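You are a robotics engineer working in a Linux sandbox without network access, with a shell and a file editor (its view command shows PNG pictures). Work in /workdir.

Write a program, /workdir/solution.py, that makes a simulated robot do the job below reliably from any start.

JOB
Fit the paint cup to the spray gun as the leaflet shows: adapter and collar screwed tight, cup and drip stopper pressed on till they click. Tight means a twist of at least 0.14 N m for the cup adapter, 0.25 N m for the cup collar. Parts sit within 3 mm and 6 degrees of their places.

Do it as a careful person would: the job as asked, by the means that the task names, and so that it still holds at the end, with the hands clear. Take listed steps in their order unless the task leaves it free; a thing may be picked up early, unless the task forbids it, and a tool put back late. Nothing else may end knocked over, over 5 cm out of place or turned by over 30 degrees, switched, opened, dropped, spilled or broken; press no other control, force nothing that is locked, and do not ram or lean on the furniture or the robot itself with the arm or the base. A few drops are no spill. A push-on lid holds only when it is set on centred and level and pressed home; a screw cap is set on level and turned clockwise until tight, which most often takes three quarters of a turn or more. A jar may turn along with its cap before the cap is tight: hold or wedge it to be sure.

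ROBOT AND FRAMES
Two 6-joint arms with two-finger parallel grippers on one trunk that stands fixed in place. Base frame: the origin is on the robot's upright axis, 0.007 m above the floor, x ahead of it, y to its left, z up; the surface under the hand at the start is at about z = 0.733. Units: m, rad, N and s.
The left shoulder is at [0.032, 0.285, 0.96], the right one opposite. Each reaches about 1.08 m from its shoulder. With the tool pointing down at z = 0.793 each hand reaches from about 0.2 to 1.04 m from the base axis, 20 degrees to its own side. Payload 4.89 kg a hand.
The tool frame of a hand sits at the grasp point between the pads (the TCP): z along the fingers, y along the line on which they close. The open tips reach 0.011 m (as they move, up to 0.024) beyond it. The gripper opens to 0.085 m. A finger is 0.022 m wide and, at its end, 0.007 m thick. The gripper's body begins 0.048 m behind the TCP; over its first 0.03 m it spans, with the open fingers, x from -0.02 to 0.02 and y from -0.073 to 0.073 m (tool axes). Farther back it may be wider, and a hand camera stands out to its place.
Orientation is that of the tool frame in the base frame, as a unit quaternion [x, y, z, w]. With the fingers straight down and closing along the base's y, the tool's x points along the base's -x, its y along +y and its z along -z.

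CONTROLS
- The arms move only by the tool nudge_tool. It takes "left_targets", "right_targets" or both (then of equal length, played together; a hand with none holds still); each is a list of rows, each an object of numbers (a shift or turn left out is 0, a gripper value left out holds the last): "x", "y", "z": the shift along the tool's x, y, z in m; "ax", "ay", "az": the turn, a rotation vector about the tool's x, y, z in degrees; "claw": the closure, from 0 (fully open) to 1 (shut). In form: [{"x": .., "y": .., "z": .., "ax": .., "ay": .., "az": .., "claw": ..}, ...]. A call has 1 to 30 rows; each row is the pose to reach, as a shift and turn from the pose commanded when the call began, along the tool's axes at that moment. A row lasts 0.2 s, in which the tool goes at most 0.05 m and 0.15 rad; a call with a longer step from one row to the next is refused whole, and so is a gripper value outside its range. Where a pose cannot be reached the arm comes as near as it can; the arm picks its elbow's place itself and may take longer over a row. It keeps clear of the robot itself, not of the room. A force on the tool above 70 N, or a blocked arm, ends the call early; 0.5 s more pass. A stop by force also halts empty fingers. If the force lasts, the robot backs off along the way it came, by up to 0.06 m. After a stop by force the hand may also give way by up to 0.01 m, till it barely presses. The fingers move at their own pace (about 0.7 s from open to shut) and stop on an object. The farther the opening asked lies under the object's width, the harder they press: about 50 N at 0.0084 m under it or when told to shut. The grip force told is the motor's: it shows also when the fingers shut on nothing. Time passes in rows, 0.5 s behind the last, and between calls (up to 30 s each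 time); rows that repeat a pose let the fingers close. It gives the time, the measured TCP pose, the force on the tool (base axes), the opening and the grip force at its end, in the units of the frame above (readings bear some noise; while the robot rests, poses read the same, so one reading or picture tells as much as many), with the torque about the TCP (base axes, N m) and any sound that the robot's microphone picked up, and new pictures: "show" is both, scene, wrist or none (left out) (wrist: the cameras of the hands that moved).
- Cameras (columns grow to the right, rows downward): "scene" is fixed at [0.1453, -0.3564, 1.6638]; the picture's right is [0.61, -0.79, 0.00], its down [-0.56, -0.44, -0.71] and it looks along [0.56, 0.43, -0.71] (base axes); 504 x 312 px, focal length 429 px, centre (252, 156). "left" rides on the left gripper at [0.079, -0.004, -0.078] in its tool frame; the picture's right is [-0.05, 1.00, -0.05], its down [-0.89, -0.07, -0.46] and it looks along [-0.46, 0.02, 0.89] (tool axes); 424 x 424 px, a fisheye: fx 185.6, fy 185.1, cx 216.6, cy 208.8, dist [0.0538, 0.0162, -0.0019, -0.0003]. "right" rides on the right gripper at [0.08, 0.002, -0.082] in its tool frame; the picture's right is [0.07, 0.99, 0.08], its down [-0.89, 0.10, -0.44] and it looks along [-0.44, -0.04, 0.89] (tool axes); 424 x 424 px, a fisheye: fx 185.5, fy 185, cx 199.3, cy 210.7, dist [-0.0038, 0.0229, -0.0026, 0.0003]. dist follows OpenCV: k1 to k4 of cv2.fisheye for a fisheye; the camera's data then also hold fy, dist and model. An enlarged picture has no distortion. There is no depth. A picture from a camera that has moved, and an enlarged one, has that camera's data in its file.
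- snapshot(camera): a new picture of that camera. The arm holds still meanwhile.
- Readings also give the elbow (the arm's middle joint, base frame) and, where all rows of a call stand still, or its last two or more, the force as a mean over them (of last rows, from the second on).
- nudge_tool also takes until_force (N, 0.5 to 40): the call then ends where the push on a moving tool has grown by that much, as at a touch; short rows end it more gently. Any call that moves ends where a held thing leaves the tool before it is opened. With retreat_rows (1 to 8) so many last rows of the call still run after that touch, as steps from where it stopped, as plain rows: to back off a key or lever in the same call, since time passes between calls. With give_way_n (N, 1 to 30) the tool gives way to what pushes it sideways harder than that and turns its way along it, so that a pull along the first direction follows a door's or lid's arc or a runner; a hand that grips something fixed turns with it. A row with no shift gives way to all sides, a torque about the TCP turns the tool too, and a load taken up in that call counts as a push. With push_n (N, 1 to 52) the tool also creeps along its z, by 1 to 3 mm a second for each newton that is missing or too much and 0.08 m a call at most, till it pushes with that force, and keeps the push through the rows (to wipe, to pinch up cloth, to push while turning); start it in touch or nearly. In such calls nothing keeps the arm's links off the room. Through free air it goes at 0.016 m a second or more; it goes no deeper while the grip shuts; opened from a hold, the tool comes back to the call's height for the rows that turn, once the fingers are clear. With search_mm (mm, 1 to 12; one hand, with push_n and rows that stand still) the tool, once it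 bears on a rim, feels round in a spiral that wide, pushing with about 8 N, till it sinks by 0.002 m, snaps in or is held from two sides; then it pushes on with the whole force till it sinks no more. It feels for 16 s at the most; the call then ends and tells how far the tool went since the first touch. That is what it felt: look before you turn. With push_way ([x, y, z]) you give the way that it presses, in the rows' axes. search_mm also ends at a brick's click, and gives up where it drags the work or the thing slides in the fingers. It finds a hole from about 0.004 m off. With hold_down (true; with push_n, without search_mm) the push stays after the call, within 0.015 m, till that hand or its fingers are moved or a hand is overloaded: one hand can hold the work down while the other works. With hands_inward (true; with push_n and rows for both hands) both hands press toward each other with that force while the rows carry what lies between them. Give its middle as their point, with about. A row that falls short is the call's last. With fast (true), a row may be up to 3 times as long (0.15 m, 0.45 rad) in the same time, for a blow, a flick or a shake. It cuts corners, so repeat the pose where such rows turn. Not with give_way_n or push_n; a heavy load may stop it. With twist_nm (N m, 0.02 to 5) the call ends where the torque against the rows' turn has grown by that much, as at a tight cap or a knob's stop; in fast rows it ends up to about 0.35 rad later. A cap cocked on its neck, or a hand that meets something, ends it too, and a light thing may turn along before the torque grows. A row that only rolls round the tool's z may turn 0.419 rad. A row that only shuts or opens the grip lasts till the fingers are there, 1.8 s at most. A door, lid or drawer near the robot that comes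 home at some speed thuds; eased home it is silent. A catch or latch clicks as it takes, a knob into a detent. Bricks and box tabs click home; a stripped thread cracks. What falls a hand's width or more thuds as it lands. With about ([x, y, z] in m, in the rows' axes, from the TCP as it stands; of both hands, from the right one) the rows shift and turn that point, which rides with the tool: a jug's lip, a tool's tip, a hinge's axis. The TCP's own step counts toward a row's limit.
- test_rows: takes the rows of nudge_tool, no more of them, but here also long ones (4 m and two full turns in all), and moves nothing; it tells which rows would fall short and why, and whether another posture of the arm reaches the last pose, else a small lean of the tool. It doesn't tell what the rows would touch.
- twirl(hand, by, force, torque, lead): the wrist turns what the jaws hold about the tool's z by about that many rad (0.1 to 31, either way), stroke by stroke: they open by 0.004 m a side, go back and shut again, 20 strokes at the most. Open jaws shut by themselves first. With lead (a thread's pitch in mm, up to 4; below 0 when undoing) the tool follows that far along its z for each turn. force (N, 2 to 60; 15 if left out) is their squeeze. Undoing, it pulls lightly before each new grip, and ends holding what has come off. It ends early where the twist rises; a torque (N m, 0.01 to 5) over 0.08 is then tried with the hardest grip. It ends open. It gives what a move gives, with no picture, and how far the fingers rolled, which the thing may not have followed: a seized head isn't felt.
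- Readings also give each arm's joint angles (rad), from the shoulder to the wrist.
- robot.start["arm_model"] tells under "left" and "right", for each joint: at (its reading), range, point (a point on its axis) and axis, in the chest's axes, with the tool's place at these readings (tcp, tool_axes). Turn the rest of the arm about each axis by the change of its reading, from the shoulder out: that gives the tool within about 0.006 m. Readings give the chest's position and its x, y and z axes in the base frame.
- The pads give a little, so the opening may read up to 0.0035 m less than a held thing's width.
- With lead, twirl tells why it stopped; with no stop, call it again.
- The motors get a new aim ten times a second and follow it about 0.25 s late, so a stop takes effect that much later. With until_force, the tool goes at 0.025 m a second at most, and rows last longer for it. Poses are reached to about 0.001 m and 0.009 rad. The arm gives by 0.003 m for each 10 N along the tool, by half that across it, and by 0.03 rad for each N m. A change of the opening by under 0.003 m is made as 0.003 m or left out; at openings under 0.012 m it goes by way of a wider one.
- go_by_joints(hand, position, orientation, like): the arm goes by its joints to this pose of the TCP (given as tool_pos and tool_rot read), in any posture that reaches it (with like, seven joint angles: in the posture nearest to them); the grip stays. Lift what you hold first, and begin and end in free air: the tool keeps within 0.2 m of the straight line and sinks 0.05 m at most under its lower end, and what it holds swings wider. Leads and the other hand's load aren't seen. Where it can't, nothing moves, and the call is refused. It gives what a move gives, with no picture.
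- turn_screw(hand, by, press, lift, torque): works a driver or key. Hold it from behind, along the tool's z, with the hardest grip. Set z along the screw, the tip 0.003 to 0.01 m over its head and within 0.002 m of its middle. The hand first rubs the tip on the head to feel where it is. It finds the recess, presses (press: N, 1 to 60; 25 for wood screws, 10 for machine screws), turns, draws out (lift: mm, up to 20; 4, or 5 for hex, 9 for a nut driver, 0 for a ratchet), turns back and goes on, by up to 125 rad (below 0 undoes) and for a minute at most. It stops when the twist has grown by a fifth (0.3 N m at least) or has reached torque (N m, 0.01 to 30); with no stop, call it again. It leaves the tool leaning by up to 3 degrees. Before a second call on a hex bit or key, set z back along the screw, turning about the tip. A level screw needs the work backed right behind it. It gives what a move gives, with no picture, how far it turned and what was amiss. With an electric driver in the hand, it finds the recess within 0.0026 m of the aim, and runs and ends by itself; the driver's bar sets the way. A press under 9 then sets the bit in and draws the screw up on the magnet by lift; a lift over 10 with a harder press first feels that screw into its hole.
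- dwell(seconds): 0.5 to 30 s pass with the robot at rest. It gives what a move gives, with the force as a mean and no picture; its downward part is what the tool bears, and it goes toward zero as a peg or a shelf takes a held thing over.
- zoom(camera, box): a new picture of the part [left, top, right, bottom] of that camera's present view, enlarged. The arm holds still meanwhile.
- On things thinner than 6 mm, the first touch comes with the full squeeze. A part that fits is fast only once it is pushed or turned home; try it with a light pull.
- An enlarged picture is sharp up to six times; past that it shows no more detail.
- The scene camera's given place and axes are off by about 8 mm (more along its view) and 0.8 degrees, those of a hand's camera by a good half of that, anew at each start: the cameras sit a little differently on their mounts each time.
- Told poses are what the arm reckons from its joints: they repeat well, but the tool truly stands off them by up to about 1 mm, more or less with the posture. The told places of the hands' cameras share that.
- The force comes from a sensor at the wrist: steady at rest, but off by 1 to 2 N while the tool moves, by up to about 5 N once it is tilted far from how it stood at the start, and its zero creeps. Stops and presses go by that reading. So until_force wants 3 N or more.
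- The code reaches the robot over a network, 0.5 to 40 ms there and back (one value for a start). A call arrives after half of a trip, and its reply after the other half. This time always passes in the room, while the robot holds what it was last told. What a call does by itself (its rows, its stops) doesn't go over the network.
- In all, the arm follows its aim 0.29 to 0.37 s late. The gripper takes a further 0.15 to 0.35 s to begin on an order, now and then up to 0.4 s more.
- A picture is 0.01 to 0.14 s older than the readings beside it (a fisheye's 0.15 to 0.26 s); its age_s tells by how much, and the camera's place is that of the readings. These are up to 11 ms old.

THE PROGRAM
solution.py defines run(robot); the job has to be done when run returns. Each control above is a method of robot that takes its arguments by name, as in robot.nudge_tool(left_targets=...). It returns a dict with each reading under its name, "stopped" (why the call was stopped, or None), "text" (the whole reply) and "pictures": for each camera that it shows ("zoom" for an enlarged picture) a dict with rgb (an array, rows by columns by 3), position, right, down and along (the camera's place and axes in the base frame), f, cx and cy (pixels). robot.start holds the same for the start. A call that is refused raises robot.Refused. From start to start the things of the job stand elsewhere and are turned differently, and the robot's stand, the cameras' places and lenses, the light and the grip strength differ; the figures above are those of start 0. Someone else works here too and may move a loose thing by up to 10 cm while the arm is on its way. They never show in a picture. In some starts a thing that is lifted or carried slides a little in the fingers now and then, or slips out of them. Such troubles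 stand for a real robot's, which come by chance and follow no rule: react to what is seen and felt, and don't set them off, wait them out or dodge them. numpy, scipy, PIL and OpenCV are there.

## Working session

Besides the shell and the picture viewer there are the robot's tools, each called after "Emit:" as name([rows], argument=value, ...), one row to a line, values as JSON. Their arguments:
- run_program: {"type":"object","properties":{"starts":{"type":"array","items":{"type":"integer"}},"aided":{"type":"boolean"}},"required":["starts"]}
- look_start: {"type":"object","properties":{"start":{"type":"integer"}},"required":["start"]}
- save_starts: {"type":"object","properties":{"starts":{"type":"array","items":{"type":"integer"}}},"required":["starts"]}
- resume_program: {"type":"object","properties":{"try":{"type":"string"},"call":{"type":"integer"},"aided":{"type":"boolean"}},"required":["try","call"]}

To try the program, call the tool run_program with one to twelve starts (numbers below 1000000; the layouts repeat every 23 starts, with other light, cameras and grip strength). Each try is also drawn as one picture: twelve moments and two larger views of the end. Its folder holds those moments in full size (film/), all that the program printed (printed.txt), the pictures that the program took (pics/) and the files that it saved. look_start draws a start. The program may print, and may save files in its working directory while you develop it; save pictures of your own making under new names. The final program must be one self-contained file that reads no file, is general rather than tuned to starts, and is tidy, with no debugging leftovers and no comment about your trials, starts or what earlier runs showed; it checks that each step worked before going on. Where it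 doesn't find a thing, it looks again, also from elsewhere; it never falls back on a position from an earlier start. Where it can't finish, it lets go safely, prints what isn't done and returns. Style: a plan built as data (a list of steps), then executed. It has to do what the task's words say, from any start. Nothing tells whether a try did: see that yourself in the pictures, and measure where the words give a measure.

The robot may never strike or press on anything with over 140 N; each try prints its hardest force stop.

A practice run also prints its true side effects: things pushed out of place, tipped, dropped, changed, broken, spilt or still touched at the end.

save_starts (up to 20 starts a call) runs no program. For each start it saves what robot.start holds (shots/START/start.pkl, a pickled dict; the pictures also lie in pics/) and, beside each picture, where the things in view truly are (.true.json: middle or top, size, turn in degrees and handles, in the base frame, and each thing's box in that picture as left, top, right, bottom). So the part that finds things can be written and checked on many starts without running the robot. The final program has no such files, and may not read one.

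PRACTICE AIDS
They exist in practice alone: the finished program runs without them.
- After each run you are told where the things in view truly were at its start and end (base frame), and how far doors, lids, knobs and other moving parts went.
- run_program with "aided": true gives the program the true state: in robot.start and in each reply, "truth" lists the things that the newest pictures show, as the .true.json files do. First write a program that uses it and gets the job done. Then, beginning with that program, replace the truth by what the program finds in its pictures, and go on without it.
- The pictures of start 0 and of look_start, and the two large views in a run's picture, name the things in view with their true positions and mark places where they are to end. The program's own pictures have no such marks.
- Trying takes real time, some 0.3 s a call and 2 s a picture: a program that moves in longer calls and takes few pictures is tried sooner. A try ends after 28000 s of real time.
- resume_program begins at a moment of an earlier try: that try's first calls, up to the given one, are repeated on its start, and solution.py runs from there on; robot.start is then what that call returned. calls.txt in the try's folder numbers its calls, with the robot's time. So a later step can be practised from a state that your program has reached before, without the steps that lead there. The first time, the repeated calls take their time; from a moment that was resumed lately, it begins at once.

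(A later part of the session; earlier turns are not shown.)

```bash
cd /workdir && for s in 7 17 11; do echo "=== $s"; grep -E 'STEP|PRINT|DROP|located|carry|there |  ! ' runs/030_start$s/log.txt | grep -v 'heard' | cut -c1-210; done
```

```text
=== 7
   0.0 c0 v-1 STEP find the gun and the parts
 101.4 c69 v41 STEP put the strainer into the inlet
 108.4 c73 v43 located <strainer [778.9  55.  744.6] ax [0. 0. 1.] x1.090> (true [ 0.1 -0.   0.8] tilt 0/0)
 108.4 c73 v43 carry 0.3886 right pick (h 210 lean -15 roll 0) place (h 255 lean -15 roll 0) seat <strainer [ 9.5  0.  40.3] ax [-0.259  0.    -0.966] x1.090>
 123.1 c77 v44   there 0.9903 [-0.9208 -0.4408  0.    ] (true [1.  0.4 0.8] tilt 0/0)
 126.0 c79 v45   there 0.8818 [-0.4063  0.1067  0.    ] (true [1.4 0.3 0.8] tilt 0/0)
 131.4 c82 v45   ! stopped in row 8 (right hand): the held thing left the tool; the commanded pose is now the measured one
 131.4 c82 v45 PRINT Setback: the right hand did not get there: stopped in row 8 (right hand): the held thing left the tool
 134.5 c84 v45 STEP put the strainer into the inlet
 157.7 c96 v49 located <strainer [799.3  -6.4 750.6] ax [-0.898  0.44  -0.005] x1.091> (true [-0.3  0.   0.4] tilt 90/90)
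 157.7 c96 v49 carry 11.22 left pick (h 154 lean -25 roll 0) place (h 225 lean 65 roll 0) <strainer [660.   39.6 744. ] ax [0. 0. 1.] x1.089> <strainer [-16.3  -0.   30.7] ax [ 0.906  0.    -0.423] x1.091>
 160.8 c98 v50   there 0.8636 [ 0.1637 -0.1582  0.    ] (true [-0.5  0.2  0.4] tilt 90/90)
 163.7 c100 v51   there 0.7333 [-0.1747 -0.3229  0.    ] (true [-0.3  0.5  0.4] tilt 90/90)
 187.6 c112 v54 located <strainer [660.   39.6 744.2] ax [0. 0. 1.] x1.093> (true [0.  0.4 1.2] tilt 0/0)
 187.6 c112 v54 carry 0.5118 right pick (h 240 lean 15 roll 0) place (h 90 lean 15 roll 0) seat <strainer [-9.5 -0.  40.3] ax [ 0.259  0.    -0.966] x1.093>
 202.8 c117 v55   there 1 [-0.5911  0.3146  0.    ] (true [0.6 0.  1.2] tilt 0/0)
 205.4 c119 v56   there 0.8452 [ 0.055  -0.3132  0.    ] (true [0.5 0.4 1.2] tilt 0/0)
 222.0 c128 v58 STEP set the adapter on the inlet
 231.1 c132 v60 located <adapter [648.4 -77.2 744. ] ax [0. 0. 1.] x1.095> (true [0.6 0.2 0.5] tilt 0/0)
 231.1 c132 v60 carry 0.4788 right pick (h 195 lean 0 roll 0) place (h 255 lean 0 roll 0) seat <adapter [-0.   0.  25.3] ax [ 0.  0. -1.] x1.095>
 234.9 c134 v61   there 0.6901 [ 0.5214 -0.0949  0.    ] (true [0.1 0.3 0.5] tilt 0/0)
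 237.8 c136 v62   there 0.5628 [-0.0015 -0.0216 -0.    ] (true [0.1 0.3 0.5] tilt 0/0)
 244.3 c139 v62 DROP cup adapter 5 13 <adapter [844.1 -44.7 958.5] ax [-0.003  0.002  1.   ] x1.095>
 245.7 c140 v62 PRINT Setback: dropped for the test
 248.8 c142 v62   ! right hand out of reach, approached as far as the arm can: row 5 (row 5: joint 3 at its end (1 is at the shoulder); short by 0.009 m and 0.0 rad)
 248.8 c142 v62 PRINT Setback: the right hand did not get there: out of reach
 251.3 c144 v62   ! right hand out of reach, approached as far as the arm can: row 2 (row 2: joint 3 at its end (1 is at the shoulder); short by 0.011 m and 0.0 rad)
 251.3 c144 v62 PRINT Setback: the right hand did not get there: out of reach
 251.3 c144 v62 STEP set the adapter on the inlet
 362.4 c201 v90 located <adapter [ 615.9 -154.3  756.2] ax [ 0.837 -0.547  0.01 ] x1.090> (true [1.  0.2 0.7] tilt 90/89)
 362.4 c201 v90 carry 1.056 left pick (h 147 lean 14 roll -0) place (h 120 lean -75 roll -0) seat <adapter [13.4  0.  20.1] ax [-0.966 -0.    -0.259] x1.090>
 376.9 c206 v91   there 0.4074 [0.7339 0.8251 0.    ] (true [ 0.2 -0.6  0.7] tilt 90/89)
 379.8 c208 v92   there 0.2754 [ 0.075  -0.8377  0.    ] (true [0.2 0.2 0.7] tilt 90/89)
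 379.8 c208 v92 PRINT Setback: the cup adapter is no longer where it was
 383.1 c210 v92 STEP set the adapter on the inlet
 478.2 c264 v120 located <adapter [ 615.3 -154.   756.4] ax [ 0.837 -0.548  0.002] x1.096> (true [ 1.5 -0.   0.6] tilt 90/90)
 478.2 c264 v120 carry 1.805 left pick (h 147 lean 15 roll -0) place (h 135 lean -75 roll 0) seat <adapter [13.4 -0.  20.1] ax [-0.966  0.    -0.259] x1.096>
 491.7 c268 v121   there 0.3869 [1.1831 0.6133 0.    ] (true [ 0.3 -0.6  0.6] tilt 90/90)
 494.4 c270 v122   there 0.4405 [-0.3525 -0.2285  0.    ] (true [ 0.7 -0.4  0.6] tilt 90/90)
 510.6 c279 v124 STEP screw the adapter tight
 690.2 c382 v125 STEP set the cup on the adapter
 706.2 c389 v127 located <cup [772.6 285.7 771.1] ax [-0.071 -0.997 -0.004] x1.093> (true [0.3 0.2 0. ] tilt 90/90)
 706.2 c389 v127 carry 0.247 left pick (h 86 lean 0 roll -0) place (h 135 lean -90 roll -0) seat <cup [47.   0.  12.1] ax [-1. -0. -0.] x1.093>
 710.9 c392 v128   there 0.8992 [-0.3482 -0.1666  0.    ] (true [0.6 0.4 0. ] tilt 90/90)
 713.5 c394 v129   there 0.9038 [ 0.4622 -0.0553  0.    ] (true [0.2 0.5 0. ] tilt 90/90)
 721.8 c397 v129 DROP paint cup 13 23 <cup [870.5 -26.7 985.6] ax [ 0.03  -0.08   0.996] x1.093>
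 723.4 c398 v129 PRINT Setback: dropped for the test
 726.7 c400 v129 STEP set the cup on the adapter
 834.4 c455 v155 located <cup [989.7 357.  770.9] ax [ 0.999 -0.034  0.002] x1.091> (true [0.3 0.4 0. ] tilt 90/90)
 834.4 c455 v155 carry 11.09 left pick (h 178 lean -30 roll -0) place (h 39 lean -31 roll 15) <cup [731.8 125.4 770.6] ax [-0.776 -0.63   0.   ] x1.089> <cup [ 35.8   0.  -11. ] ax [-0.866 -0.     0.5  ] x1.091
 837.6 c457 v156   there 0.8197 [ 0.4277 -0.0447  0.    ] (true [-0.1  0.4  0. ] tilt 90/90)
 840.5 c459 v157   there 0.4973 [ 0.5257  0.4439 -0.    ] (true [-0.6 -0.   0. ] tilt 90/90)
 869.5 c473 v160 located <cup [733.4 125.  771.6] ax [-0.772 -0.636 -0.017] x1.092> (true [0.2 0.1 0.1] tilt 90/91)
 869.5 c473 v160 carry 0.5798 left pick (h 39 lean 16 roll -0) place (h 150 lean -75 roll 0) seat <cup [50.6 -0.  24.3] ax [-0.966  0.    -0.259] x1.092>
 874.3 c475 v161   there 0.9824 [-0.5481  0.3927  0.    ] (true [ 0.7 -0.3  0.1] tilt 90/91)
 877.2 c477 v162   there 0.9593 [ 0.1549 -0.3375  0.    ] (true [ 0.5 -0.   0.1] tilt 90/91)
 894.8 c484 v163   ! the left tool went since the first touch: [0.002, -0.0016, -0.0095]
 894.8 c484 v163   ! stopped in row 2 (left hand): it sank and bears again, or is held from two sides; the commanded pose is now the measured one
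 900.2 c489 v164 STEP press the cup on till it clicks
 915.9 c498 v165 STEP put the sieve into the cup
 931.9 c504 v167 located <sieve [687.3  -5.5 744.2] ax [0. 0. 1.] x1.088> (true [ 0.7 -0.5  0.7] tilt 0/0)
 931.9 c504 v167 carry 1.405 right pick (h 210 lean -15 roll 0) place (h 195 lean -15 roll 0) seat <sieve [11.5 -0.  36.1] ax [-0.259  0.    -0.966] x1.088>
 936.7 c507 v168   there 0.8804 [0.4143 0.1036 0.    ] (true [ 0.3 -0.6  0.7] tilt 0/0)
 939.6 c509 v169   there 0.6327 [-0.8617 -0.3355  0.    ] (true [ 1.2 -0.3  0.6] tilt 0/0)
 947.0 c513 v169 DROP cup sieve 4 13 <sieve [ 804.8  -56.5 1055.5] ax [0.002 0.001 1.   ] x1.088>
 948.9 c514 v169 PRINT Setback: dropped for the test
 952.2 c516 v169 STEP put the sieve into the cup
 966.8 c525 v173 located <sieve [786.2  -0.6 743.9] ax [0. 0. 1.] x1.088> (true [ 0.8 -0.4  0.9] tilt 0/0)
 966.8 c525 v173 carry 1.744 right pick (h 165 lean -25 roll 0) place (h 195 lean -25 roll 0) seat <sieve [15.9 -0.  35.3] ax [-0.423  0.    -0.906] x1.088>
 969.7 c527 v174   there 0.6882 [ 0.3581 -0.4116  0.    ] (true [0.5 0.  0.9] tilt 0/0)
 972.6 c529 v175   there 0.6847 [-0.0342  0.4597  0.    ] (true [ 0.5 -0.4  0.9] tilt 0/0)
 988.4 c538 v177 STEP put the lid on
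 994.9 c542 v179 located <lid [ 899.9 -252.3  744. ] ax [0. 0. 1.] x1.091> (true [ 1.1 -0.7  0.9] tilt 0/0)
 994.9 c542 v179 carry 1.259 right pick (h 210 lean -15 roll 0) place (h 195 lean -15 roll 0) seat <lid [ 9.7 -0.  35.2] ax [-0.259  0.    -0.966] x1.091>
 998.8 c544 v180   there 0.9735 [-0.2277 -0.2113 -0.    ] (true [ 1.3 -0.5  0.9] tilt 0/0)
1001.5 c546 v181   there 0.9163 [ 0.0806 -0.0354  0.    ] (true [ 1.2 -0.4  0.8] tilt 0/0)
1004.5 c548 v181   ! stopped in row 6 (right hand): the held thing left the tool; the commanded pose is now the measured one
1004.5 c548 v181 PRINT Setback: the right hand did not get there: stopped in row 6 (right hand): the held thing left the tool
1007.8 c550 v181 STEP put the lid on
1019.7 c558 v185 located <lid [ 896.8 -255.9  743.4] ax [0. 0. 1.] x1.090> (true [ 1.2 -0.1  1.4] tilt 0/0)
1019.7 c558 v185 carry 1.327 right pick (h 180 lean -15 roll 0) place (h 210 lean -15 roll 0) seat <lid [ 9.7  0.  35.2] ax [-0.259  0.    -0.966] x1.090>
1023.0 c560 v186   there 0.9894 [0.3773 0.002  0.    ] (true [ 0.9 -0.1  1.4] tilt 0/0)
1025.9 c562 v187   there 0.901 [-0.6203  0.0119  0.    ] (true [ 1.5 -0.1  1.4] tilt 0/0)
1031.4 c565 v187   ! stopped in row 7 (right hand): the held thing left the tool; the commanded pose is now the measured one
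1031.4 c565 v187 PRINT Setback: the right hand did not get there: stopped in row 7 (right hand): the held thing left the tool
1034.7 c567 v187 STEP put the lid on
1053.7 c576 v191 located <lid [ 906.7 -160.5  773.2] ax [-0.269  0.711 -0.65 ] x1.089> (true [ 1.6  1.  -0.7] tilt 137/131)
1053.7 c576 v191 carry 28.43 right pick (h 324 lean 6 roll -33) place (h 255 lean 45 roll -0) <lid [650.   -0.4 776.2] ax [ 0.  0. -1.] x1.089> <lid [ 2.8 -0.  10.9] ax [-0.707 -0.     0.707] x1.089>
1064.7 c579 v192   there 0.7664 [ 0.1802 -0.1325 -0.    ] (true [ 1.4  1.2 -0.7] tilt 137/131)
1067.5 c581 v193   there 0.09375 [-0.1969  0.0119  0.    ] (true [ 4.6  2.2 -0.8] tilt 138/131)
1067.5 c581 v193 PRINT Setback: the cup lid is no longer where it was
1071.9 c584 v193 STEP put the lid on
1079.8 c588 v195 located <lid [ 909.1 -160.   773. ] ax [-0.177  0.74  -0.649] x1.092> (true [-0.2  0.1 -0.5] tilt 137/130)
1079.8 c588 v195 PRINT Setback: there is no way to take the cup lid
1079.8 c588 v195 STEP put the lid on
1088.3 c592 v197 located <lid [ 908.3 -160.   773.3] ax [-0.19   0.728 -0.659] x1.091> (true [ 0.7  0.3 -0.7] tilt 137/131)
1088.3 c592 v197 PRINT Setback: there is no way to take the cup lid
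1088.3 c592 v197 STEP put the lid on
1096.5 c596 v199 located <lid [ 907.8 -159.9  772.9] ax [-0.151  0.74  -0.656] x1.088> (true [ 0.6 -0.  -0.3] tilt 137/131)
1096.5 c596 v199 PRINT Setback: there is no way to take the cup lid
1096.5 c596 v199 STEP put the lid on
1106.6 c600 v201 located <lid [ 908.3 -160.2  773.1] ax [-0.183  0.735 -0.653] x1.089> (true [ 0.6  0.3 -0.5] tilt 137/131)
1106.6 c600 v201 PRINT Setback: there is no way to take the cup lid
1113.5 c601 v201 PRINT Not done: put the lid on; set the collar on the cup; screw the collar tight; set the drip stopper into the lid; press the drip stopper in till it clicks
=== 17
   0.0 c0 v-1 STEP find the gun and the parts
 101.6 c70 v41 STEP put the strainer into the inlet
 108.5 c74 v43 located <strainer [685.5  47.7 739.5] ax [0. 0. 1.] x1.025> (true [-0.5 -0.7 -0.1] tilt 0/0)
 108.5 c74 v43 carry 0.4034 left pick (h 165 lean 0 roll 0) place (h 90 lean 0 roll 0) seat <strainer [ 0.  -0.  38.2] ax [ 0.  0. -1.] x1.025>
 114.6 c76 v44   there 1 [ 0.3303 -0.0461  0.    ] (true [-0.9 -0.6 -0.1] tilt 0/0)
 117.5 c78 v45   there 0.9604 [-0.1544 -0.1029  0.    ] (true [-0.7 -0.5 -0.2] tilt 0/0)
 124.5 c81 v45 DROP inlet strainer 7 14 <strainer [876.4  80.2 911.2] ax [ 0.003 -0.002  1.   ] x1.025>
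 126.0 c82 v45 PRINT Setback: dropped for the test
 129.1 c84 v45   ! left hand out of reach, approached as far as the arm can: row 5 (row 5: joint 3 at its end (1 is at the shoulder); short by 0.011 m and 0.0 rad)
 129.1 c84 v45 PRINT Setback: the left hand did not get there: out of reach
 129.1 c84 v45 STEP put the strainer into the inlet
 147.4 c96 v51 located <strainer [842.5  64.1 745. ] ax [-0.999  0.043  0.002] x1.032> (true [-0.7  1.2  3. ] tilt 101/90)
 147.4 c96 v51 carry 3.014 right pick (h 178 lean -15 roll 0) place (h 345 lean 75 roll -0) seat <strainer [-24.7   0.   28.8] ax [ 0.966 -0.    -0.259] x1.032>
 162.1 c101 v52   there 0.3874 [0.2041 0.1481 0.    ] (true [-1.  1.  3.] tilt 101/90)
 164.9 c103 v53   there 0.4762 [ 0.2771 -0.1929  0.    ] (true [-1.2  1.2  3. ] tilt 101/90)
 188.8 c111 v54   ! the right tool went since the first touch: [0.0039, -0.0011, -0.0065]
 188.8 c111 v54   ! stopped in row 2 (right hand): it sank and bears again, or is held from two sides; the commanded pose is now the measured one
 206.1 c112 v54   ! the right tool went since the first touch: [-0.0037, 0.0013, -0.0052]
 212.5 c118 v55 STEP set the adapter on the inlet
 229.5 c126 v57 located <adapter [740.3 384.6 739.3] ax [0. 0. 1.] x1.031> (true [-0.3 -0.6  0.1] tilt 0/0)
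 229.5 c126 v57 carry 0.53 left pick (h 195 lean 0 roll 0) place (h 105 lean 0 roll 0) seat <adapter [ 0.   0.  25.4] ax [ 0.  0. -1.] x1.031>
 233.7 c128 v58   there 0.7006 [0.3582 0.2314 0.    ] (true [-0.6 -0.9  0.1] tilt 0/0)
 236.3 c130 v59   there 0.6884 [-0.3039 -0.1341  0.    ] (true [-0.3 -0.7  0.1] tilt 0/0)
 252.6 c140 v61 STEP screw the adapter tight
 427.8 c237 v62 STEP set the cup on the adapter
 442.8 c243 v64 located <cup [ 759.5 -200.3  764.4] ax [-0.301  0.954 -0.002] x1.019> (true [ 0.   0.8 -0.4] tilt 90/90)
 442.8 c243 v64 carry 0.2049 right pick (h 288 lean 0 roll -0) place (h 210 lean -90 roll 0) seat <cup [45.5  0.  12.8] ax [-1.  0. -0.] x1.019>
 448.3 c245 v65   there 0.05085 [0.3692 0.9897 0.    ] (true [-29.3 -66.2  -0.4] tilt 90/90)
 448.3 c245 v65 PRINT Setback: the paint cup is no longer where it was
 448.3 c245 v65 STEP set the cup on the adapter
 467.8 c257 v71 located <cup [ 720.7 -268.2  764.3] ax [-0.041  0.999  0.002] x1.021> (true [-0.1  0.9 -0.4] tilt 90/90)
 467.8 c257 v71 carry 0.2887 right pick (h 272 lean 15 roll -0) place (h 210 lean -75 roll 0) seat <cup [47.2  0.  24.1] ax [-0.966  0.    -0.259] x1.021>
 473.4 c259 v72   there 0.908 [-0.0677  0.7379  0.    ] (true [-0.1  0.2 -0.4] tilt 90/90)
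 476.2 c261 v73   there 0.8615 [ 0.0457 -0.0025  0.    ] (true [-0.1  0.1 -0.4] tilt 90/90)
 493.4 c268 v74   ! the right tool went since the first touch: [0.0003, 0.0009, -0.0085]
 493.4 c268 v74   ! stopped in row 2 (right hand): it sank and bears again, or is held from two sides; the commanded pose is now the measured one
 498.7 c273 v75 STEP press the cup on till it clicks
 513.9 c283 v76 STEP put the sieve into the cup
 533.3 c289 v78 located <sieve [976.4  70.9 738.9] ax [0. 0. 1.] x1.026> (true [-0.4  0.1  0.6] tilt 0/0)
 533.3 c289 v78 PRINT Setback: there is no way to take the cup sieve
 533.3 c289 v78 STEP put the sieve into the cup
 547.6 c293 v80 located <sieve [976.1  71.4 739.4] ax [0. 0. 1.] x1.024> (true [-0.1 -0.4  0.1] tilt 0/0)
 547.6 c293 v80 PRINT Setback: there is no way to take the cup sieve
 547.6 c293 v80 STEP put the sieve into the cup
 562.0 c297 v82 located <sieve [975.9  71.5 739.3] ax [0. 0. 1.] x1.024> (true [ 0.1 -0.5  0.2] tilt 0/0)
 562.0 c297 v82 PRINT Setback: there is no way to take the cup sieve
 562.0 c297 v82 STEP put the sieve into the cup
 567.5 c302 v84 located <sieve [976.   71.2 739.3] ax [0. 0. 1.] x1.023> (true [ 0.  -0.2  0.3] tilt 0/0)
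 567.5 c302 v84 PRINT Setback: there is no way to take the cup sieve
 567.5 c302 v84 STEP put the sieve into the cup
 572.1 c306 v86 located <sieve [976.1  71.2 739.5] ax [0. 0. 1.] x1.024> (true [-0.1 -0.2  0.1] tilt 0/0)
 572.1 c306 v86 PRINT Setback: there is no way to take the cup sieve
 572.1 c306 v86 STEP put the sieve into the cup
 586.0 c310 v88 located <sieve [975.9  71.4 739.4] ax [0. 0. 1.] x1.026> (true [ 0.1 -0.4  0.1] tilt 0/0)
 586.0 c310 v88 PRINT Setback: there is no way to take the cup sieve
 586.0 c310 v88 STEP put the sieve into the cup
 600.6 c314 v90 located <sieve [976.   71.6 739.4] ax [0. 0. 1.] x1.024> (true [-0.  -0.6  0.1] tilt 0/0)
 600.6 c314 v90 PRINT Setback: there is no way to take the cup sieve
 608.3 c316 v90 PRINT Not done: put the sieve into the cup; put the lid on; set the collar on the cup; screw the collar tight; set the drip stopper into the lid; press the drip stopper in till it clicks
=== 11
   0.0 c0 v-1 STEP find the gun and the parts
  97.2 c69 v41 STEP put the strainer into the inlet
 104.4 c73 v43 located <strainer [800.   46.5 735.1] ax [0. 0. 1.] x1.040> (true [-0.  -0.5  0.1] tilt 0/0)
 104.4 c73 v43 carry 0.5147 right pick (h 135 lean -15 roll 0) place (h 255 lean -15 roll 0) seat <strainer [10.2 -0.  39.1] ax [-0.259  0.    -0.966] x1.040>
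 120.1 c78 v44   there 1 [ 0.3515 -0.4961  0.    ] (true [-0.4 -0.   0.1] tilt 0/0)
 122.9 c80 v45   there 0.955 [0.1478 0.0563 0.    ] (true [-0.5 -0.1  0. ] tilt 0/0)
 139.3 c89 v47 STEP set the adapter on the inlet
 155.9 c96 v49 located <adapter [736.   25.9 734.9] ax [0. 0. 1.] x1.041> (true [-0.   0.1  0.4] tilt 0/0)
 155.9 c96 v49 carry 0.4753 right pick (h 225 lean 0 roll 0) place (h 255 lean 0 roll 0) seat <adapter [-0.   0.  25.3] ax [ 0.  0. -1.] x1.041>
 170.5 c100 v50   there 0.6588 [ 0.7083 -0.5356  0.    ] (true [-0.7  0.7  0.4] tilt 0/0)
 173.1 c102 v51   there 0.4926 [0.2648 0.5799 0.    ] (true [-1.   0.1  0.3] tilt 0/0)
 188.1 c112 v53 STEP screw the adapter tight
 372.0 c233 v54 STEP set the cup on the adapter
 485.7 c295 v84 PRINT Setback: the paint cup is not to be found
 485.7 c295 v84 STEP set the cup on the adapter
 498.6 c300 v86 located <cup [706.9 326.  760.2] ax [ 0.93   0.368 -0.004] x1.026> (true [ 0.3 -0.2 -0. ] tilt 90/90)
 498.6 c300 v86 carry 1.19 left pick (h 202 lean 15 roll -0) place (h 165 lean -75 roll 0) seat <cup [41.  -0.  22.4] ax [-0.966  0.    -0.259] x1.026>
 502.9 c302 v87   there 0.8095 [ 0.0308 -0.1422  0.    ] (true [ 0.3 -0.  -0. ] tilt 90/90)
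 505.8 c304 v88   there 0.7087 [-0.1448  0.0175  0.    ] (true [ 0.5 -0.  -0. ] tilt 90/90)
 511.2 c307 v88 DROP paint cup 0 20 <cup [787.8 247.6 841. ] ax [0.901 0.165 0.402] x1.026>
 513.1 c308 v88 PRINT Setback: dropped for the test
 516.3 c310 v88 STEP set the cup on the adapter
 567.2 c344 v108 located <cup [648.6 315.  760.5] ax [-0.93  -0.366 -0.012] x1.031> (true [ 0.4  0.1 -0.1] tilt 91/91)
 567.2 c344 v108 carry 0.5175 right pick (h 21 lean 16 roll -0) place (h 195 lean -75 roll 0) seat <cup [47.7  0.  24.1] ax [-0.966  0.    -0.259] x1.031>
 582.2 c350 v109   there 0.9265 [ 0.5901 -0.0077  0.    ] (true [-0.2  0.2 -0.1] tilt 91/91)
 585.1 c352 v110   there 0.7815 [-0.0481  0.0236  0.    ] (true [-0.2  0.1 -0.1] tilt 91/91)
 605.4 c360 v111   ! the right tool went since the first touch: [-0.0024, -0.0002, -0.0095]
 605.4 c360 v111   ! stopped in row 2 (right hand): it sank and bears again, or is held from two sides; the commanded pose is now the measured one
 622.2 c361 v111   ! the right tool went since the first touch: [0.0059, 0.0001, -0.0014]
 639.0 c362 v111   ! the right tool went since the first touch: [-0.0008, -0.0001, -0.0007]
 650.9 c368 v112   ! the right tool went since the first touch: [0.0037, 0.0004, -0.0091]
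 650.9 c368 v112   ! stopped in row 2 (right hand): it sank and bears again, or is held from two sides; the commanded pose is now the measured one
 656.1 c373 v113 STEP press the cup on till it clicks
 669.4 c382 v114 STEP put the sieve into the cup
 675.8 c386 v116 located <sieve [ 627.1 -208.6  735.1] ax [0. 0. 1.] x1.038> (true [-0.1  0.6  0.3] tilt 0/0)
 675.8 c386 v116 carry 1.175 right pick (h 195 lean 0 roll 0) place (h 195 lean 0 roll 0) seat <sieve [ 0.   0.  35.6] ax [ 0.  0. -1.] x1.038>
 679.7 c388 v117   there 0.9029 [0.5999 0.3245 0.    ] (true [-0.7  0.3  0.3] tilt 0/0)
 682.5 c390 v118   there 0.7869 [-0.3411 -0.1505  0.    ] (true [-0.4  0.4  0.2] tilt 0/0)
 689.9 c393 v118 DROP cup sieve 7 18 <sieve [ 812.9  -70.2 1018.8] ax [ 0.001 -0.     1.   ] x1.038>
 691.7 c394 v118 PRINT Setback: dropped for the test
 694.9 c396 v118 STEP put the sieve into the cup
 707.3 c405 v122 located <sieve [ 747.3 -135.7  735.4] ax [0. 0. 1.] x1.039> (true [-0.3 -0.3 -0. ] tilt 0/0)
 707.3 c405 v122 carry 1.538 right pick (h 195 lean -15 roll 0) place (h 255 lean -15 roll 0) seat <sieve [11.4 -0.  36.1] ax [-0.259  0.    -0.966] x1.039>
 710.7 c407 v123   there 0.7609 [-0.1209 -0.2751  0.    ] (true [-0.2  0.  -0. ] tilt 0/0)
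 713.5 c409 v124   there 0.6429 [-0.4643 -0.0526  0.    ] (true [ 0.3  0.1 -0.1] tilt 0/0)
 731.8 c416 v125   ! the right tool went since the first touch: [0.0007, 0.0017, 0.0]
 731.8 c416 v125   ! stopped in row 2 (right hand): it sank and bears again, or is held from two sides; the commanded pose is now the measured one
 738.0 c422 v126 STEP put the lid on
 745.0 c426 v128 located <lid [ 766.  -402.3  734.1] ax [0. 0. 1.] x1.035> (true [-0.   0.3  0.6] tilt 0/0)
 745.0 c426 v128 carry 1.201 right pick (h 165 lean -15 roll 0) place (h 195 lean -15 roll 0) seat <lid [10.4  0.  34.2] ax [-0.259  0.    -0.966] x1.035>
 748.1 c428 v129   there 0.9893 [-0.037  -0.0812  0.    ] (true [0.  0.4 0.6] tilt 0/0)
 750.9 c430 v130   there 0.9015 [-0.4106  0.1267  0.    ] (true [0.4 0.3 0.6] tilt 0/0)
 757.7 c433 v130 DROP cup lid 7 16 <lid [ 810.1  -50.5 1058.8] ax [0.001 0.004 1.   ] x1.035>
 759.3 c434 v130 PRINT Setback: dropped for the test
 762.5 c436 v130 STEP put the lid on
 781.9 c448 v136 located <lid [ 821.3 -178.9  762.7] ax [ 0.581  0.49  -0.65 ] x1.040> (true [ 0.8  0.4 -1.7] tilt 137/131)
 781.9 c448 v136 PRINT Setback: there is no way to take the cup lid
 781.9 c448 v136 STEP put the lid on
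 790.3 c452 v138 located <lid [ 821.6 -178.5  762.3] ax [ 0.602  0.471 -0.645] x1.035> (true [ 0.1  0.3 -1.4] tilt 137/130)
 790.3 c452 v138 PRINT Setback: there is no way to take the cup lid
 790.3 c452 v138 STEP put the lid on
 795.2 c456 v140 located <lid [ 821.  -178.4  762.8] ax [ 0.624  0.432 -0.651] x1.035> (true [ 0.4  0.7 -1.9] tilt 137/131)
 795.2 c456 v140 PRINT Setback: there is no way to take the cup lid
 795.2 c456 v140 STEP put the lid on
 800.6 c460 v142 located <lid [ 820.9 -179.   762.8] ax [ 0.605  0.458 -0.652] x1.037> (true [ 0.8  1.  -1.8] tilt 137/131)
 800.6 c460 v142 PRINT Setback: there is no way to take the cup lid
 800.6 c460 v142 STEP put the lid on
 808.2 c464 v144 located <lid [ 821.7 -178.6  762.6] ax [ 0.592  0.484 -0.645] x1.036> (true [ 0.3  0.2 -1.7] tilt 137/130)
 808.2 c464 v144 PRINT Setback: there is no way to take the cup lid
 808.2 c464 v144 STEP put the lid on
 813.4 c468 v146 located <lid [ 821.5 -179.7  762.9] ax [ 0.531  0.539 -0.654] x1.037> (true [ 1.4  0.5 -1.9] tilt 137/131)
 813.4 c468 v146 PRINT Setback: there is no way to take the cup lid
 820.3 c470 v146 PRINT Not done: put the lid on; set the collar on the cup; screw the collar tight; set the drip stopper into the lid; press the drip stopper in till it clicks
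```

```bash
cd /workdir && for s in 2 10 15 16 19 13; do echo "=== $s"; grep -E 'PRINT|DROP|located|carry' runs/030_start$s/log.txt | grep -v 'dropped for' | cut -c1-170 | awk '!(/PRINT Setback: there is no way/ && seen[$NF]++)' | head -34; done
```

```text
=== 2
 115.0 c75 v43 located <strainer [903.5 347.  731.6] ax [0. 0. 1.] x0.991> (true [-0.5  1.   0.3] tilt 0/0)
 115.0 c75 v43 carry 0.4574 left pick (h 150 lean 0 roll 0) place (h 105 lean 0 roll 0) seat <strainer [-0.   0.  37.7] ax [ 0.  0. -1.] x0.991>
 142.6 c92 v49 located <adapter [915.5 260.2 731.5] ax [0. 0. 1.] x0.993> (true [-0.5  0.8  0.4] tilt 0/0)
 142.6 c92 v49 carry 0.7136 left pick (h 300 lean 15 roll 0) place (h 285 lean 15 roll 0) seat <adapter [-6.8  0.  26.2] ax [ 0.259  0.    -0.966] x0.993>
 156.0 c98 v51 PRINT Setback: the left hand did not get there: stopped in row 6 (left hand): the held thing left the tool
 173.0 c108 v55 located <adapter [910.5 258.1 742.8] ax [-0.801 -0.598  0.004] x0.989> (true [-1.   1.8  0.2] tilt 90/90)
 173.0 c108 v55 carry 12.43 left pick (h 217 lean 0 roll -15) place (h 180 lean 0 roll -15) <adapter [873.1 -49.2 742.8] ax [-1.     0.007  0.   ] x0.988> <adapter [-8.  
 212.8 c127 v60 located <adapter [872.3 -47.6 742.6] ax [-1.    -0.007 -0.002] x0.991> (true [-0.1  0.7 -0.5] tilt 90/90)
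 212.8 c127 v60 carry 0.8775 left pick (h 0 lean 15 roll -0) place (h 135 lean -75 roll -0) seat <adapter [13.4  0.  20.3] ax [-0.966 -0.    -0.259] x0.991>
 324.9 c163 v65 PRINT Setback: the cup adapter does not go into its seat
 363.7 c182 v68 located <adapter [870.8 -65.  742.8] ax [-0.622  0.783  0.003] x0.988> (true [ 1.4  0.8 -0.8] tilt 90/90)
 363.7 c182 v68 carry 1.595 left pick (h 308 lean 35 roll -0) place (h 120 lean -55 roll -0) seat <adapter [10.5  0.  26.4] ax [-0.819 -0.    -0.574] x0.988>
 580.6 c312 v75 located <cup [749.4 159.5 755.3] ax [-1.    -0.028  0.001] x0.990> (true [-0.3  0.5 -0.4] tilt 90/90)
 580.6 c312 v75 carry 0.3661 right pick (h 2 lean 15 roll -0) place (h 210 lean -75 roll 0) seat <cup [39.5  0.  22.3] ax [-0.966  0.    -0.259] x0.990>
 609.0 c324 v77 DROP paint cup 19 30 <cup [899.4 153.2 959.5] ax [-0.027  0.207  0.978] x0.990>
 722.9 c384 v105 PRINT Setback: the paint cup is not to be found
 742.7 c396 v111 PRINT Setback: the left camera cannot be brought to bear
 841.0 c450 v139 PRINT Setback: the paint cup is not to be found
 953.0 c509 v169 PRINT Setback: the paint cup is not to be found
1057.8 c563 v197 PRINT Setback: the paint cup is not to be found
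1146.2 c610 v223 PRINT Setback: the paint cup is not to be found
1150.9 c611 v223 PRINT Not done: set the cup on the adapter; press the cup on till it clicks; put the sieve into the cup; put the lid on; set the collar on the cup; screw
=== 10
 124.5 c76 v43 located <strainer [ 868.8 -217.9  737.7] ax [0. 0. 1.] x1.079> 
 124.5 c76 v43 carry 0.5294 right pick (h 135 lean -15 roll 0) place (h 240 lean -15 roll 0) seat <strainer [10.3 -0.  39.6] ax [-0.259  0.    -0.966] x1.079>
 151.5 c93 v49 located <adapter [ 966.6 -216.4  737.6] ax [0. 0. 1.] x1.085> 
 151.5 c93 v49 carry 0.9609 right pick (h 300 lean 25 roll 0) place (h 90 lean 25 roll 0) seat <adapter [-9.8  0.  25.8] ax [ 0.423  0.    -0.906] x1.085>
 158.4 c95 v50 PRINT Setback: the cup adapter is no longer where it was
 179.0 c109 v56 located <adapter [ 897.2 -211.9  737.7] ax [0. 0. 1.] x1.086> 
 179.0 c109 v56 carry 1.066 right pick (h 120 lean -25 roll 0) place (h 90 lean -25 roll 0) seat <adapter [ 9.8 -0.  25.8] ax [-0.423  0.    -0.906] x1.086>
 190.3 c116 v58 DROP cup adapter 8 10 <adapter [ 889.1 -275.   925.6] ax [-0.002 -0.013  1.   ] x1.086>
 190.3 c116 v58 PRINT Setback: the right hand did not get there: stopped in row 6 (right hand): the held thing left the tool
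 207.3 c126 v62 located <adapter [ 917.  -212.9  750. ] ax [ 0.865 -0.502 -0.002] x1.087> 
 207.3 c126 v62 PRINT Setback: there is no way to take the cup adapter
 218.7 c130 v64 located <adapter [ 916.9 -213.4  750.2] ax [ 0.874 -0.486 -0.014] x1.080> 
 230.1 c134 v66 located <adapter [ 917.3 -212.7  749.9] ax [ 0.868 -0.496 -0.005] x1.080> 
 241.4 c138 v68 located <adapter [ 917.4 -212.8  750.1] ax [ 0.857 -0.515 -0.008] x1.083> 
 252.2 c142 v70 located <adapter [ 917.3 -213.1  750.3] ax [ 0.874 -0.487 -0.011] x1.079> 
 258.7 c143 v70 PRINT Not done: set the adapter on the inlet; screw the adapter tight; set the cup on the adapter; press the cup on till it clicks; put the sieve into the
=== 15
 107.2 c74 v43 located <strainer [883.3 177.3 735.1] ax [0. 0. 1.] x0.978> (true [ 0.7  0.7 -0. ] tilt 0/0)
 107.2 c74 v43 carry 0.6311 left pick (h 240 lean 15 roll 0) place (h 90 lean 15 roll 0) seat <strainer [-9.1 -0.  38.9] ax [ 0.259  0.    -0.966] x0.978>
 126.2 c81 v45 DROP inlet strainer 24 27 <strainer [847.2 102.3 901.4] ax [-0.002 -0.     1.   ] x0.978>
 149.3 c96 v51 located <strainer [791.1 176.5 740.9] ax [-0.735  0.678  0.003] x0.972> (true [ 0.8 -0.6  0. ] tilt 90/90)
 149.3 c96 v51 PRINT Setback: there is no way to take the inlet strainer
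 157.2 c100 v53 located <strainer [791.3 176.1 740.2] ax [-0.733  0.68   0.005] x0.975> (true [ 0.6 -0.2  0.7] tilt 90/90)
 163.3 c104 v55 located <strainer [791.1 176.2 740.4] ax [-0.735  0.678 -0.002] x0.971> (true [ 0.8 -0.3  0.7] tilt 90/90)
 173.1 c108 v57 located <strainer [791.4 176.2 740.4] ax [-0.737  0.676  0.009] x0.973> (true [ 0.5 -0.2  0.5] tilt 90/89)
 180.5 c112 v59 located <strainer [791.5 176.3 740.5] ax [-0.74   0.673  0.004] x0.976> (true [ 0.5 -0.3  0.5] tilt 90/90)
 186.3 c116 v61 located <strainer [791.1 176.4 740.6] ax [-0.734  0.679 -0.003] x0.972> (true [ 0.8 -0.4  0.4] tilt 90/90)
 191.6 c117 v61 PRINT Not done: put the strainer into the inlet; set the adapter on the inlet; screw the adapter tight; set the cup on the adapter; press the cup on till 
=== 16
 113.9 c76 v43 located <strainer [644.7 203.3 746.6] ax [0. 0. 1.] x1.027> (true [0.3 0.7 0.7] tilt 0/0)
 113.9 c76 v43 carry 0.3509 left pick (h 165 lean 0 roll 0) place (h 105 lean 0 roll 0) seat <strainer [-0.   0.  38.2] ax [ 0.  0. -1.] x1.027>
 126.7 c83 v45 DROP inlet strainer 1 13 <strainer [779.2 146.8 885.8] ax [0.003 0.003 1.   ] x1.027>
 144.5 c94 v49 located <strainer [630.4 213.2 752. ] ax [-0.435  0.901  0.007] x1.028> (true [0.4 0.7 0.9] tilt 90/90)
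 144.5 c94 v49 carry 1.329 left pick (h 296 lean 15 roll -0) place (h 150 lean -75 roll -0) seat <strainer [24.2  0.  28.7] ax [-0.966 -0.    -0.259] x1.028>
 178.6 c111 v55 located <adapter [728.4 286.8 746.8] ax [0. 0. 1.] x1.035> (true [-0.4  0.2  0.5] tilt 0/0)
 178.6 c111 v55 carry 0.4526 left pick (h 180 lean 0 roll 0) place (h 105 lean 0 roll 0) seat <adapter [ 0.   0.  25.4] ax [ 0.  0. -1.] x1.035>
 193.7 c118 v57 DROP cup adapter 12 14 <adapter [857.5  89.6 923.6] ax [ 0.005 -0.003  1.   ] x1.035>
 205.7 c125 v59 located <adapter [856.9  89.  871.6] ax [0.019 0.01  1.   ] x1.030> (true [-0.2  0.8  0.8] tilt 0/1)
 433.3 c278 v62 located <cup [683.6 411.2 771.2] ax [-0.964 -0.265  0.012] x1.019> (true [ 0.3 -0.1  0.3] tilt 90/89)
 433.3 c278 v62 carry 0.4927 left pick (h 195 lean -14 roll 0) place (h 30 lean 75 roll 0) seat <cup [-47.2   0.   24.1] ax [ 0.966  0.    -0.259] x1.019>
 445.4 c285 v64 DROP paint cup 0 33 <cup [753.5 366.7 883.5] ax [-0.965  0.26  -0.043] x1.019>
 466.1 c296 v68 located <cup [651.9 496.5 771.8] ax [ 0.763  0.647 -0.005] x1.021> (true [-0.1 -0.3  0.4] tilt 90/90)
 466.1 c296 v68 carry 0.4901 left pick (h 220 lean 0 roll -0) place (h 135 lean -90 roll -0) seat <cup [49.   0.  12.7] ax [-1. -0. -0.] x1.021>
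 509.8 c321 v75 located <sieve [757.3  74.4 746.5] ax [0. 0. 1.] x1.029> (true [-0.3  0.6  1. ] tilt 0/0)
 509.8 c321 v75 carry 1.493 left pick (h 165 lean -15 roll 0) place (h 165 lean -15 roll 0) seat <sieve [11.4  0.  36.2] ax [-0.259  0.    -0.966] x1.029>
 552.8 c344 v81 located <lid [845.8 -54.2 745.4] ax [0. 0. 1.] x1.027> (true [1.2 1.2 1.4] tilt 0/0)
 552.8 c344 v81 carry 1.541 right pick (h 270 lean -25 roll 0) place (h 210 lean -25 roll 0) seat <lid [14.   0.  33.7] ax [-0.423  0.    -0.906] x1.027>
 568.9 c351 v83 DROP cup lid 8 15 <lid [ 855.4   88.4 1013.2] ax [ 0.    -0.001  1.   ] x1.027>
 640.8 c395 v105 located <lid [630.9  -4.2 745.6] ax [0. 0. 1.] x1.028> (true [1.1 1.2 1.2] tilt 0/0)
 640.8 c395 v105 PRINT Setback: there is no way to take the cup lid
 650.5 c399 v107 located <lid [630.6  -4.2 745.7] ax [0. 0. 1.] x1.027> (true [1.4 1.2 1.1] tilt 0/0)
 658.3 c403 v109 located <lid [630.6  -4.2 745.9] ax [0. 0. 1.] x1.025> (true [1.4 1.2 0.9] tilt 0/0)
 667.1 c407 v111 located <lid [630.7  -4.2 745.6] ax [0. 0. 1.] x1.027> (true [1.3 1.2 1.2] tilt 0/0)
 677.3 c411 v113 located <lid [630.6  -4.1 745.6] ax [0. 0. 1.] x1.028> (true [1.4 1.1 1.2] tilt 0/0)
 685.5 c415 v115 located <lid [630.4  -4.4 746. ] ax [0. 0. 1.] x1.028> (true [1.6 1.4 0.8] tilt 0/0)
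 694.1 c417 v115 PRINT Not done: put the lid on; set the collar on the cup; screw the collar tight; set the drip stopper into the lid; press the drip stopper in till it c
=== 19
 113.1 c75 v43 located <strainer [665.6 158.3 736.1] ax [0. 0. 1.] x1.068> 
 113.1 c75 v43 carry 0.3302 left pick (h 135 lean 0 roll 0) place (h 90 lean 0 roll 0) seat <strainer [ 0.   0.  38.7] ax [ 0.  0. -1.] x1.068>
 127.2 c82 v45 DROP inlet strainer 10 11 <strainer [851.4 116.2 913.2] ax [ 0.001 -0.002  1.   ] x1.068>
 151.7 c97 v51 located <strainer [998.3 293.3 742.2] ax [ 0.211 -0.977 -0.009] x1.063> 
 151.7 c97 v51 PRINT Setback: there is no way to take the inlet strainer
 157.9 c101 v53 located <strainer [998.3 293.3 742.1] ax [ 0.21  -0.978 -0.013] x1.069> 
 165.4 c105 v55 located <strainer [998.7 293.4 741.6] ax [ 0.206 -0.978 -0.   ] x1.064> 
 171.9 c109 v57 located <strainer [998.3 293.5 741.9] ax [ 0.209 -0.978 -0.007] x1.065> 
 177.1 c113 v59 located <strainer [998.6 293.2 741.9] ax [ 0.212 -0.977 -0.002] x1.065> 
 185.0 c117 v61 located <strainer [998.4 293.3 742.1] ax [ 0.208 -0.978 -0.007] x1.063> 
 192.0 c119 v61 PRINT Not done: put the strainer into the inlet; set the adapter on the inlet; screw the adapter tight; set the cup on the adapter; press the cup on till 
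=== 13
 120.7 c75 v43 located <strainer [643.2  -6.5 733.8] ax [0. 0. 1.] x0.947> (true [-0.2 -0.5 -0.3] tilt 0/0)
 120.7 c75 v43 carry 0.3208 right pick (h 210 lean 0 roll 0) place (h 255 lean 0 roll 0) seat <strainer [ 0.   0.  37.2] ax [ 0.  0. -1.] x0.947>
 147.7 c92 v49 located <adapter [ 632.  -179.4  733.8] ax [0. 0. 1.] x0.947> (true [ 0.   0.4 -0.3] tilt 0/0)
 147.7 c92 v49 carry 0.4321 right pick (h 195 lean 0 roll 0) place (h 255 lean 0 roll 0) seat <adapter [ 0.  0. 25.] ax [ 0.  0. -1.] x0.947>
 371.8 c240 v56 located <cup [954.3  17.9 757.2] ax [-0.912 -0.411 -0.012] x0.944> (true [-16.   -7.4  -0.8] tilt 90/91)
 371.8 c240 v56 carry 0.668 right pick (h 204 lean -26 roll 0) place (h 330 lean 65 roll -0) seat <cup [-39.6   0.   31. ] ax [ 0.906 -0.    -0.423] x0.944>
 407.1 c260 v61 PRINT Setback: the paint cup does not go into its seat
 439.6 c274 v64 located <cup [659.9 -27.7 805.1] ax [ 0. -0. -1.] x0.942> (true [-0.9 -0.3 -0.7] tilt 180/180)
 439.6 c274 v64 carry 11.36 left pick (h 105 lean -45 roll 0) place (h 213 lean 46 roll -15) <cup [689.7  -5.3 756.8] ax [-0.835 -0.55   0.   ] x0.947> <cup [-23.   -0.  
 486.7 c294 v69 located <cup [687.1   0.2 756.4] ax [-0.837 -0.547  0.003] x0.945> (true [-0.4  0.2 -0.5] tilt 90/90)
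 486.7 c294 v69 carry 0.6125 left pick (h 213 lean -25 roll 0) place (h 285 lean 65 roll 0) seat <cup [-39.6   0.   31. ] ax [ 0.906  0.    -0.423] x0.945>
 500.3 c298 v70 PRINT Setback: the paint cup is no longer where it was
 529.5 c313 v76 located <cup [658.  -69.8 756.3] ax [-0.983 -0.182  0.004] x0.944> (true [-1.1  0.2 -0.5] tilt 90/90)
 529.5 c313 v76 carry 0.7046 left pick (h 190 lean -25 roll 0) place (h 285 lean 65 roll -0) seat <cup [-39.6   0.   31. ] ax [ 0.906 -0.    -0.423] x0.944>
 617.1 c350 v83 located <sieve [ 771.7 -292.5  733.9] ax [0. 0. 1.] x0.946> (true [-0.7  0.5 -0.5] tilt 0/0)
 617.1 c350 v83 carry 1.259 right pick (h 195 lean 0 roll 0) place (h 150 lean 0 roll 0) seat <sieve [ 0.   0.  35.3] ax [ 0.  0. -1.] x0.946>
 655.2 c372 v89 located <lid [ 814.8 -428.5  733.4] ax [0. 0. 1.] x0.948> (true [-0.8  0.5  0.6] tilt 0/0)
 655.2 c372 v89 carry 1.107 right pick (h 165 lean 0 roll 0) place (h 180 lean 0 roll 0) seat <lid [ 0.   0.  33.4] ax [ 0.  0. -1.] x0.948>
 667.7 c379 v91 DROP cup lid 0 14 <lid [ 847.9 -272.7  920.2] ax [-0.    -0.002  1.   ] x0.948>
 685.1 c390 v95 located <lid [ 838.4 -427.1  733.5] ax [0. 0. 1.] x0.946> (true [-0.4  0.1  0.5] tilt 0/0)
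 685.1 c390 v95 carry 1.168 right pick (h 180 lean 0 roll 0) place (h 225 lean 0 roll 0) seat <lid [ 0.   0.  33.4] ax [ 0.  0. -1.] x0.946>
 713.8 c407 v101 located <collar [ 663.1 -364.7  733.5] ax [0. 0. 1.] x0.948> (true [-0.1  0.7 -0. ] tilt 0/0)
 713.8 c407 v101 carry 0.3806 right pick (h 165 lean 0 roll 0) place (h 195 lean 0 roll 0) seat <collar [ 0.  0. 22.] ax [ 0.  0. -1.] x0.948>
 726.0 c414 v103 DROP cup collar 1 14 <collar [ 804.  -231.6  935.6] ax [-0.    -0.002  1.   ] x0.948>
 742.8 c425 v107 located <collar [ 632.8 -308.5  756.7] ax [ 0.  0. -1.] x0.946> (true [-0.8 -0.5 -0.2] tilt 180/180)
 742.8 c425 v107 carry 11.07 left pick (h 180 lean -45 roll 0) place (h 213 lean 46 roll -15) <collar [669.6 -18.5 760.4] ax [-0.835 -0.55   0.   ] x0.947> <collar [-4.2 
 792.8 c447 v112 located <collar [671.  -21.9 760.2] ax [-0.834 -0.551 -0.008] x0.948> (true [-0.4  0.2 -0.1] tilt 90/90)
 792.8 c447 v112 carry 0.7729 left pick (h 33 lean 0 roll -0) place (h 120 lean -90 roll -0) seat <collar [13.  0. 12.] ax [-1. -0. -0.] x0.948>
 961.3 c522 v119 located <stopper [767.2 -62.5 740.7] ax [ 0.764 -0.646  0.002] x0.945> (true [-1.   0.3 -0.7] tilt 90/90)
 961.3 c522 v119 carry 10.83 left pick (h 140 lean -15 roll -0) place (h 33 lean -15 roll -0) <stopper [667.5 -19.9 740.8] ax [-0.835 -0.55   0.   ] x0.947> <stopper [14.
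 985.0 c531 v121 DROP drip stopper 5 21 <stopper [706.6 -28.5 840.7] ax [-0.183 -0.977 -0.105] x0.945>
1012.1 c545 v125 located <stopper [ 718.6 -139.1  740.9] ax [ 0.563 -0.827 -0.001] x0.944> (true [-0.6  0.4  0.1] tilt 90/90)
1012.1 c545 v125 carry 1.287 right pick (h 124 lean 0 roll -0) place (h 210 lean -90 roll 0) seat <stopper [17.5  0.  18.2] ax [-1.  0. -0.] x0.944>
1055.4 c569 v130 PRINT Done: the cup is fitted.
```

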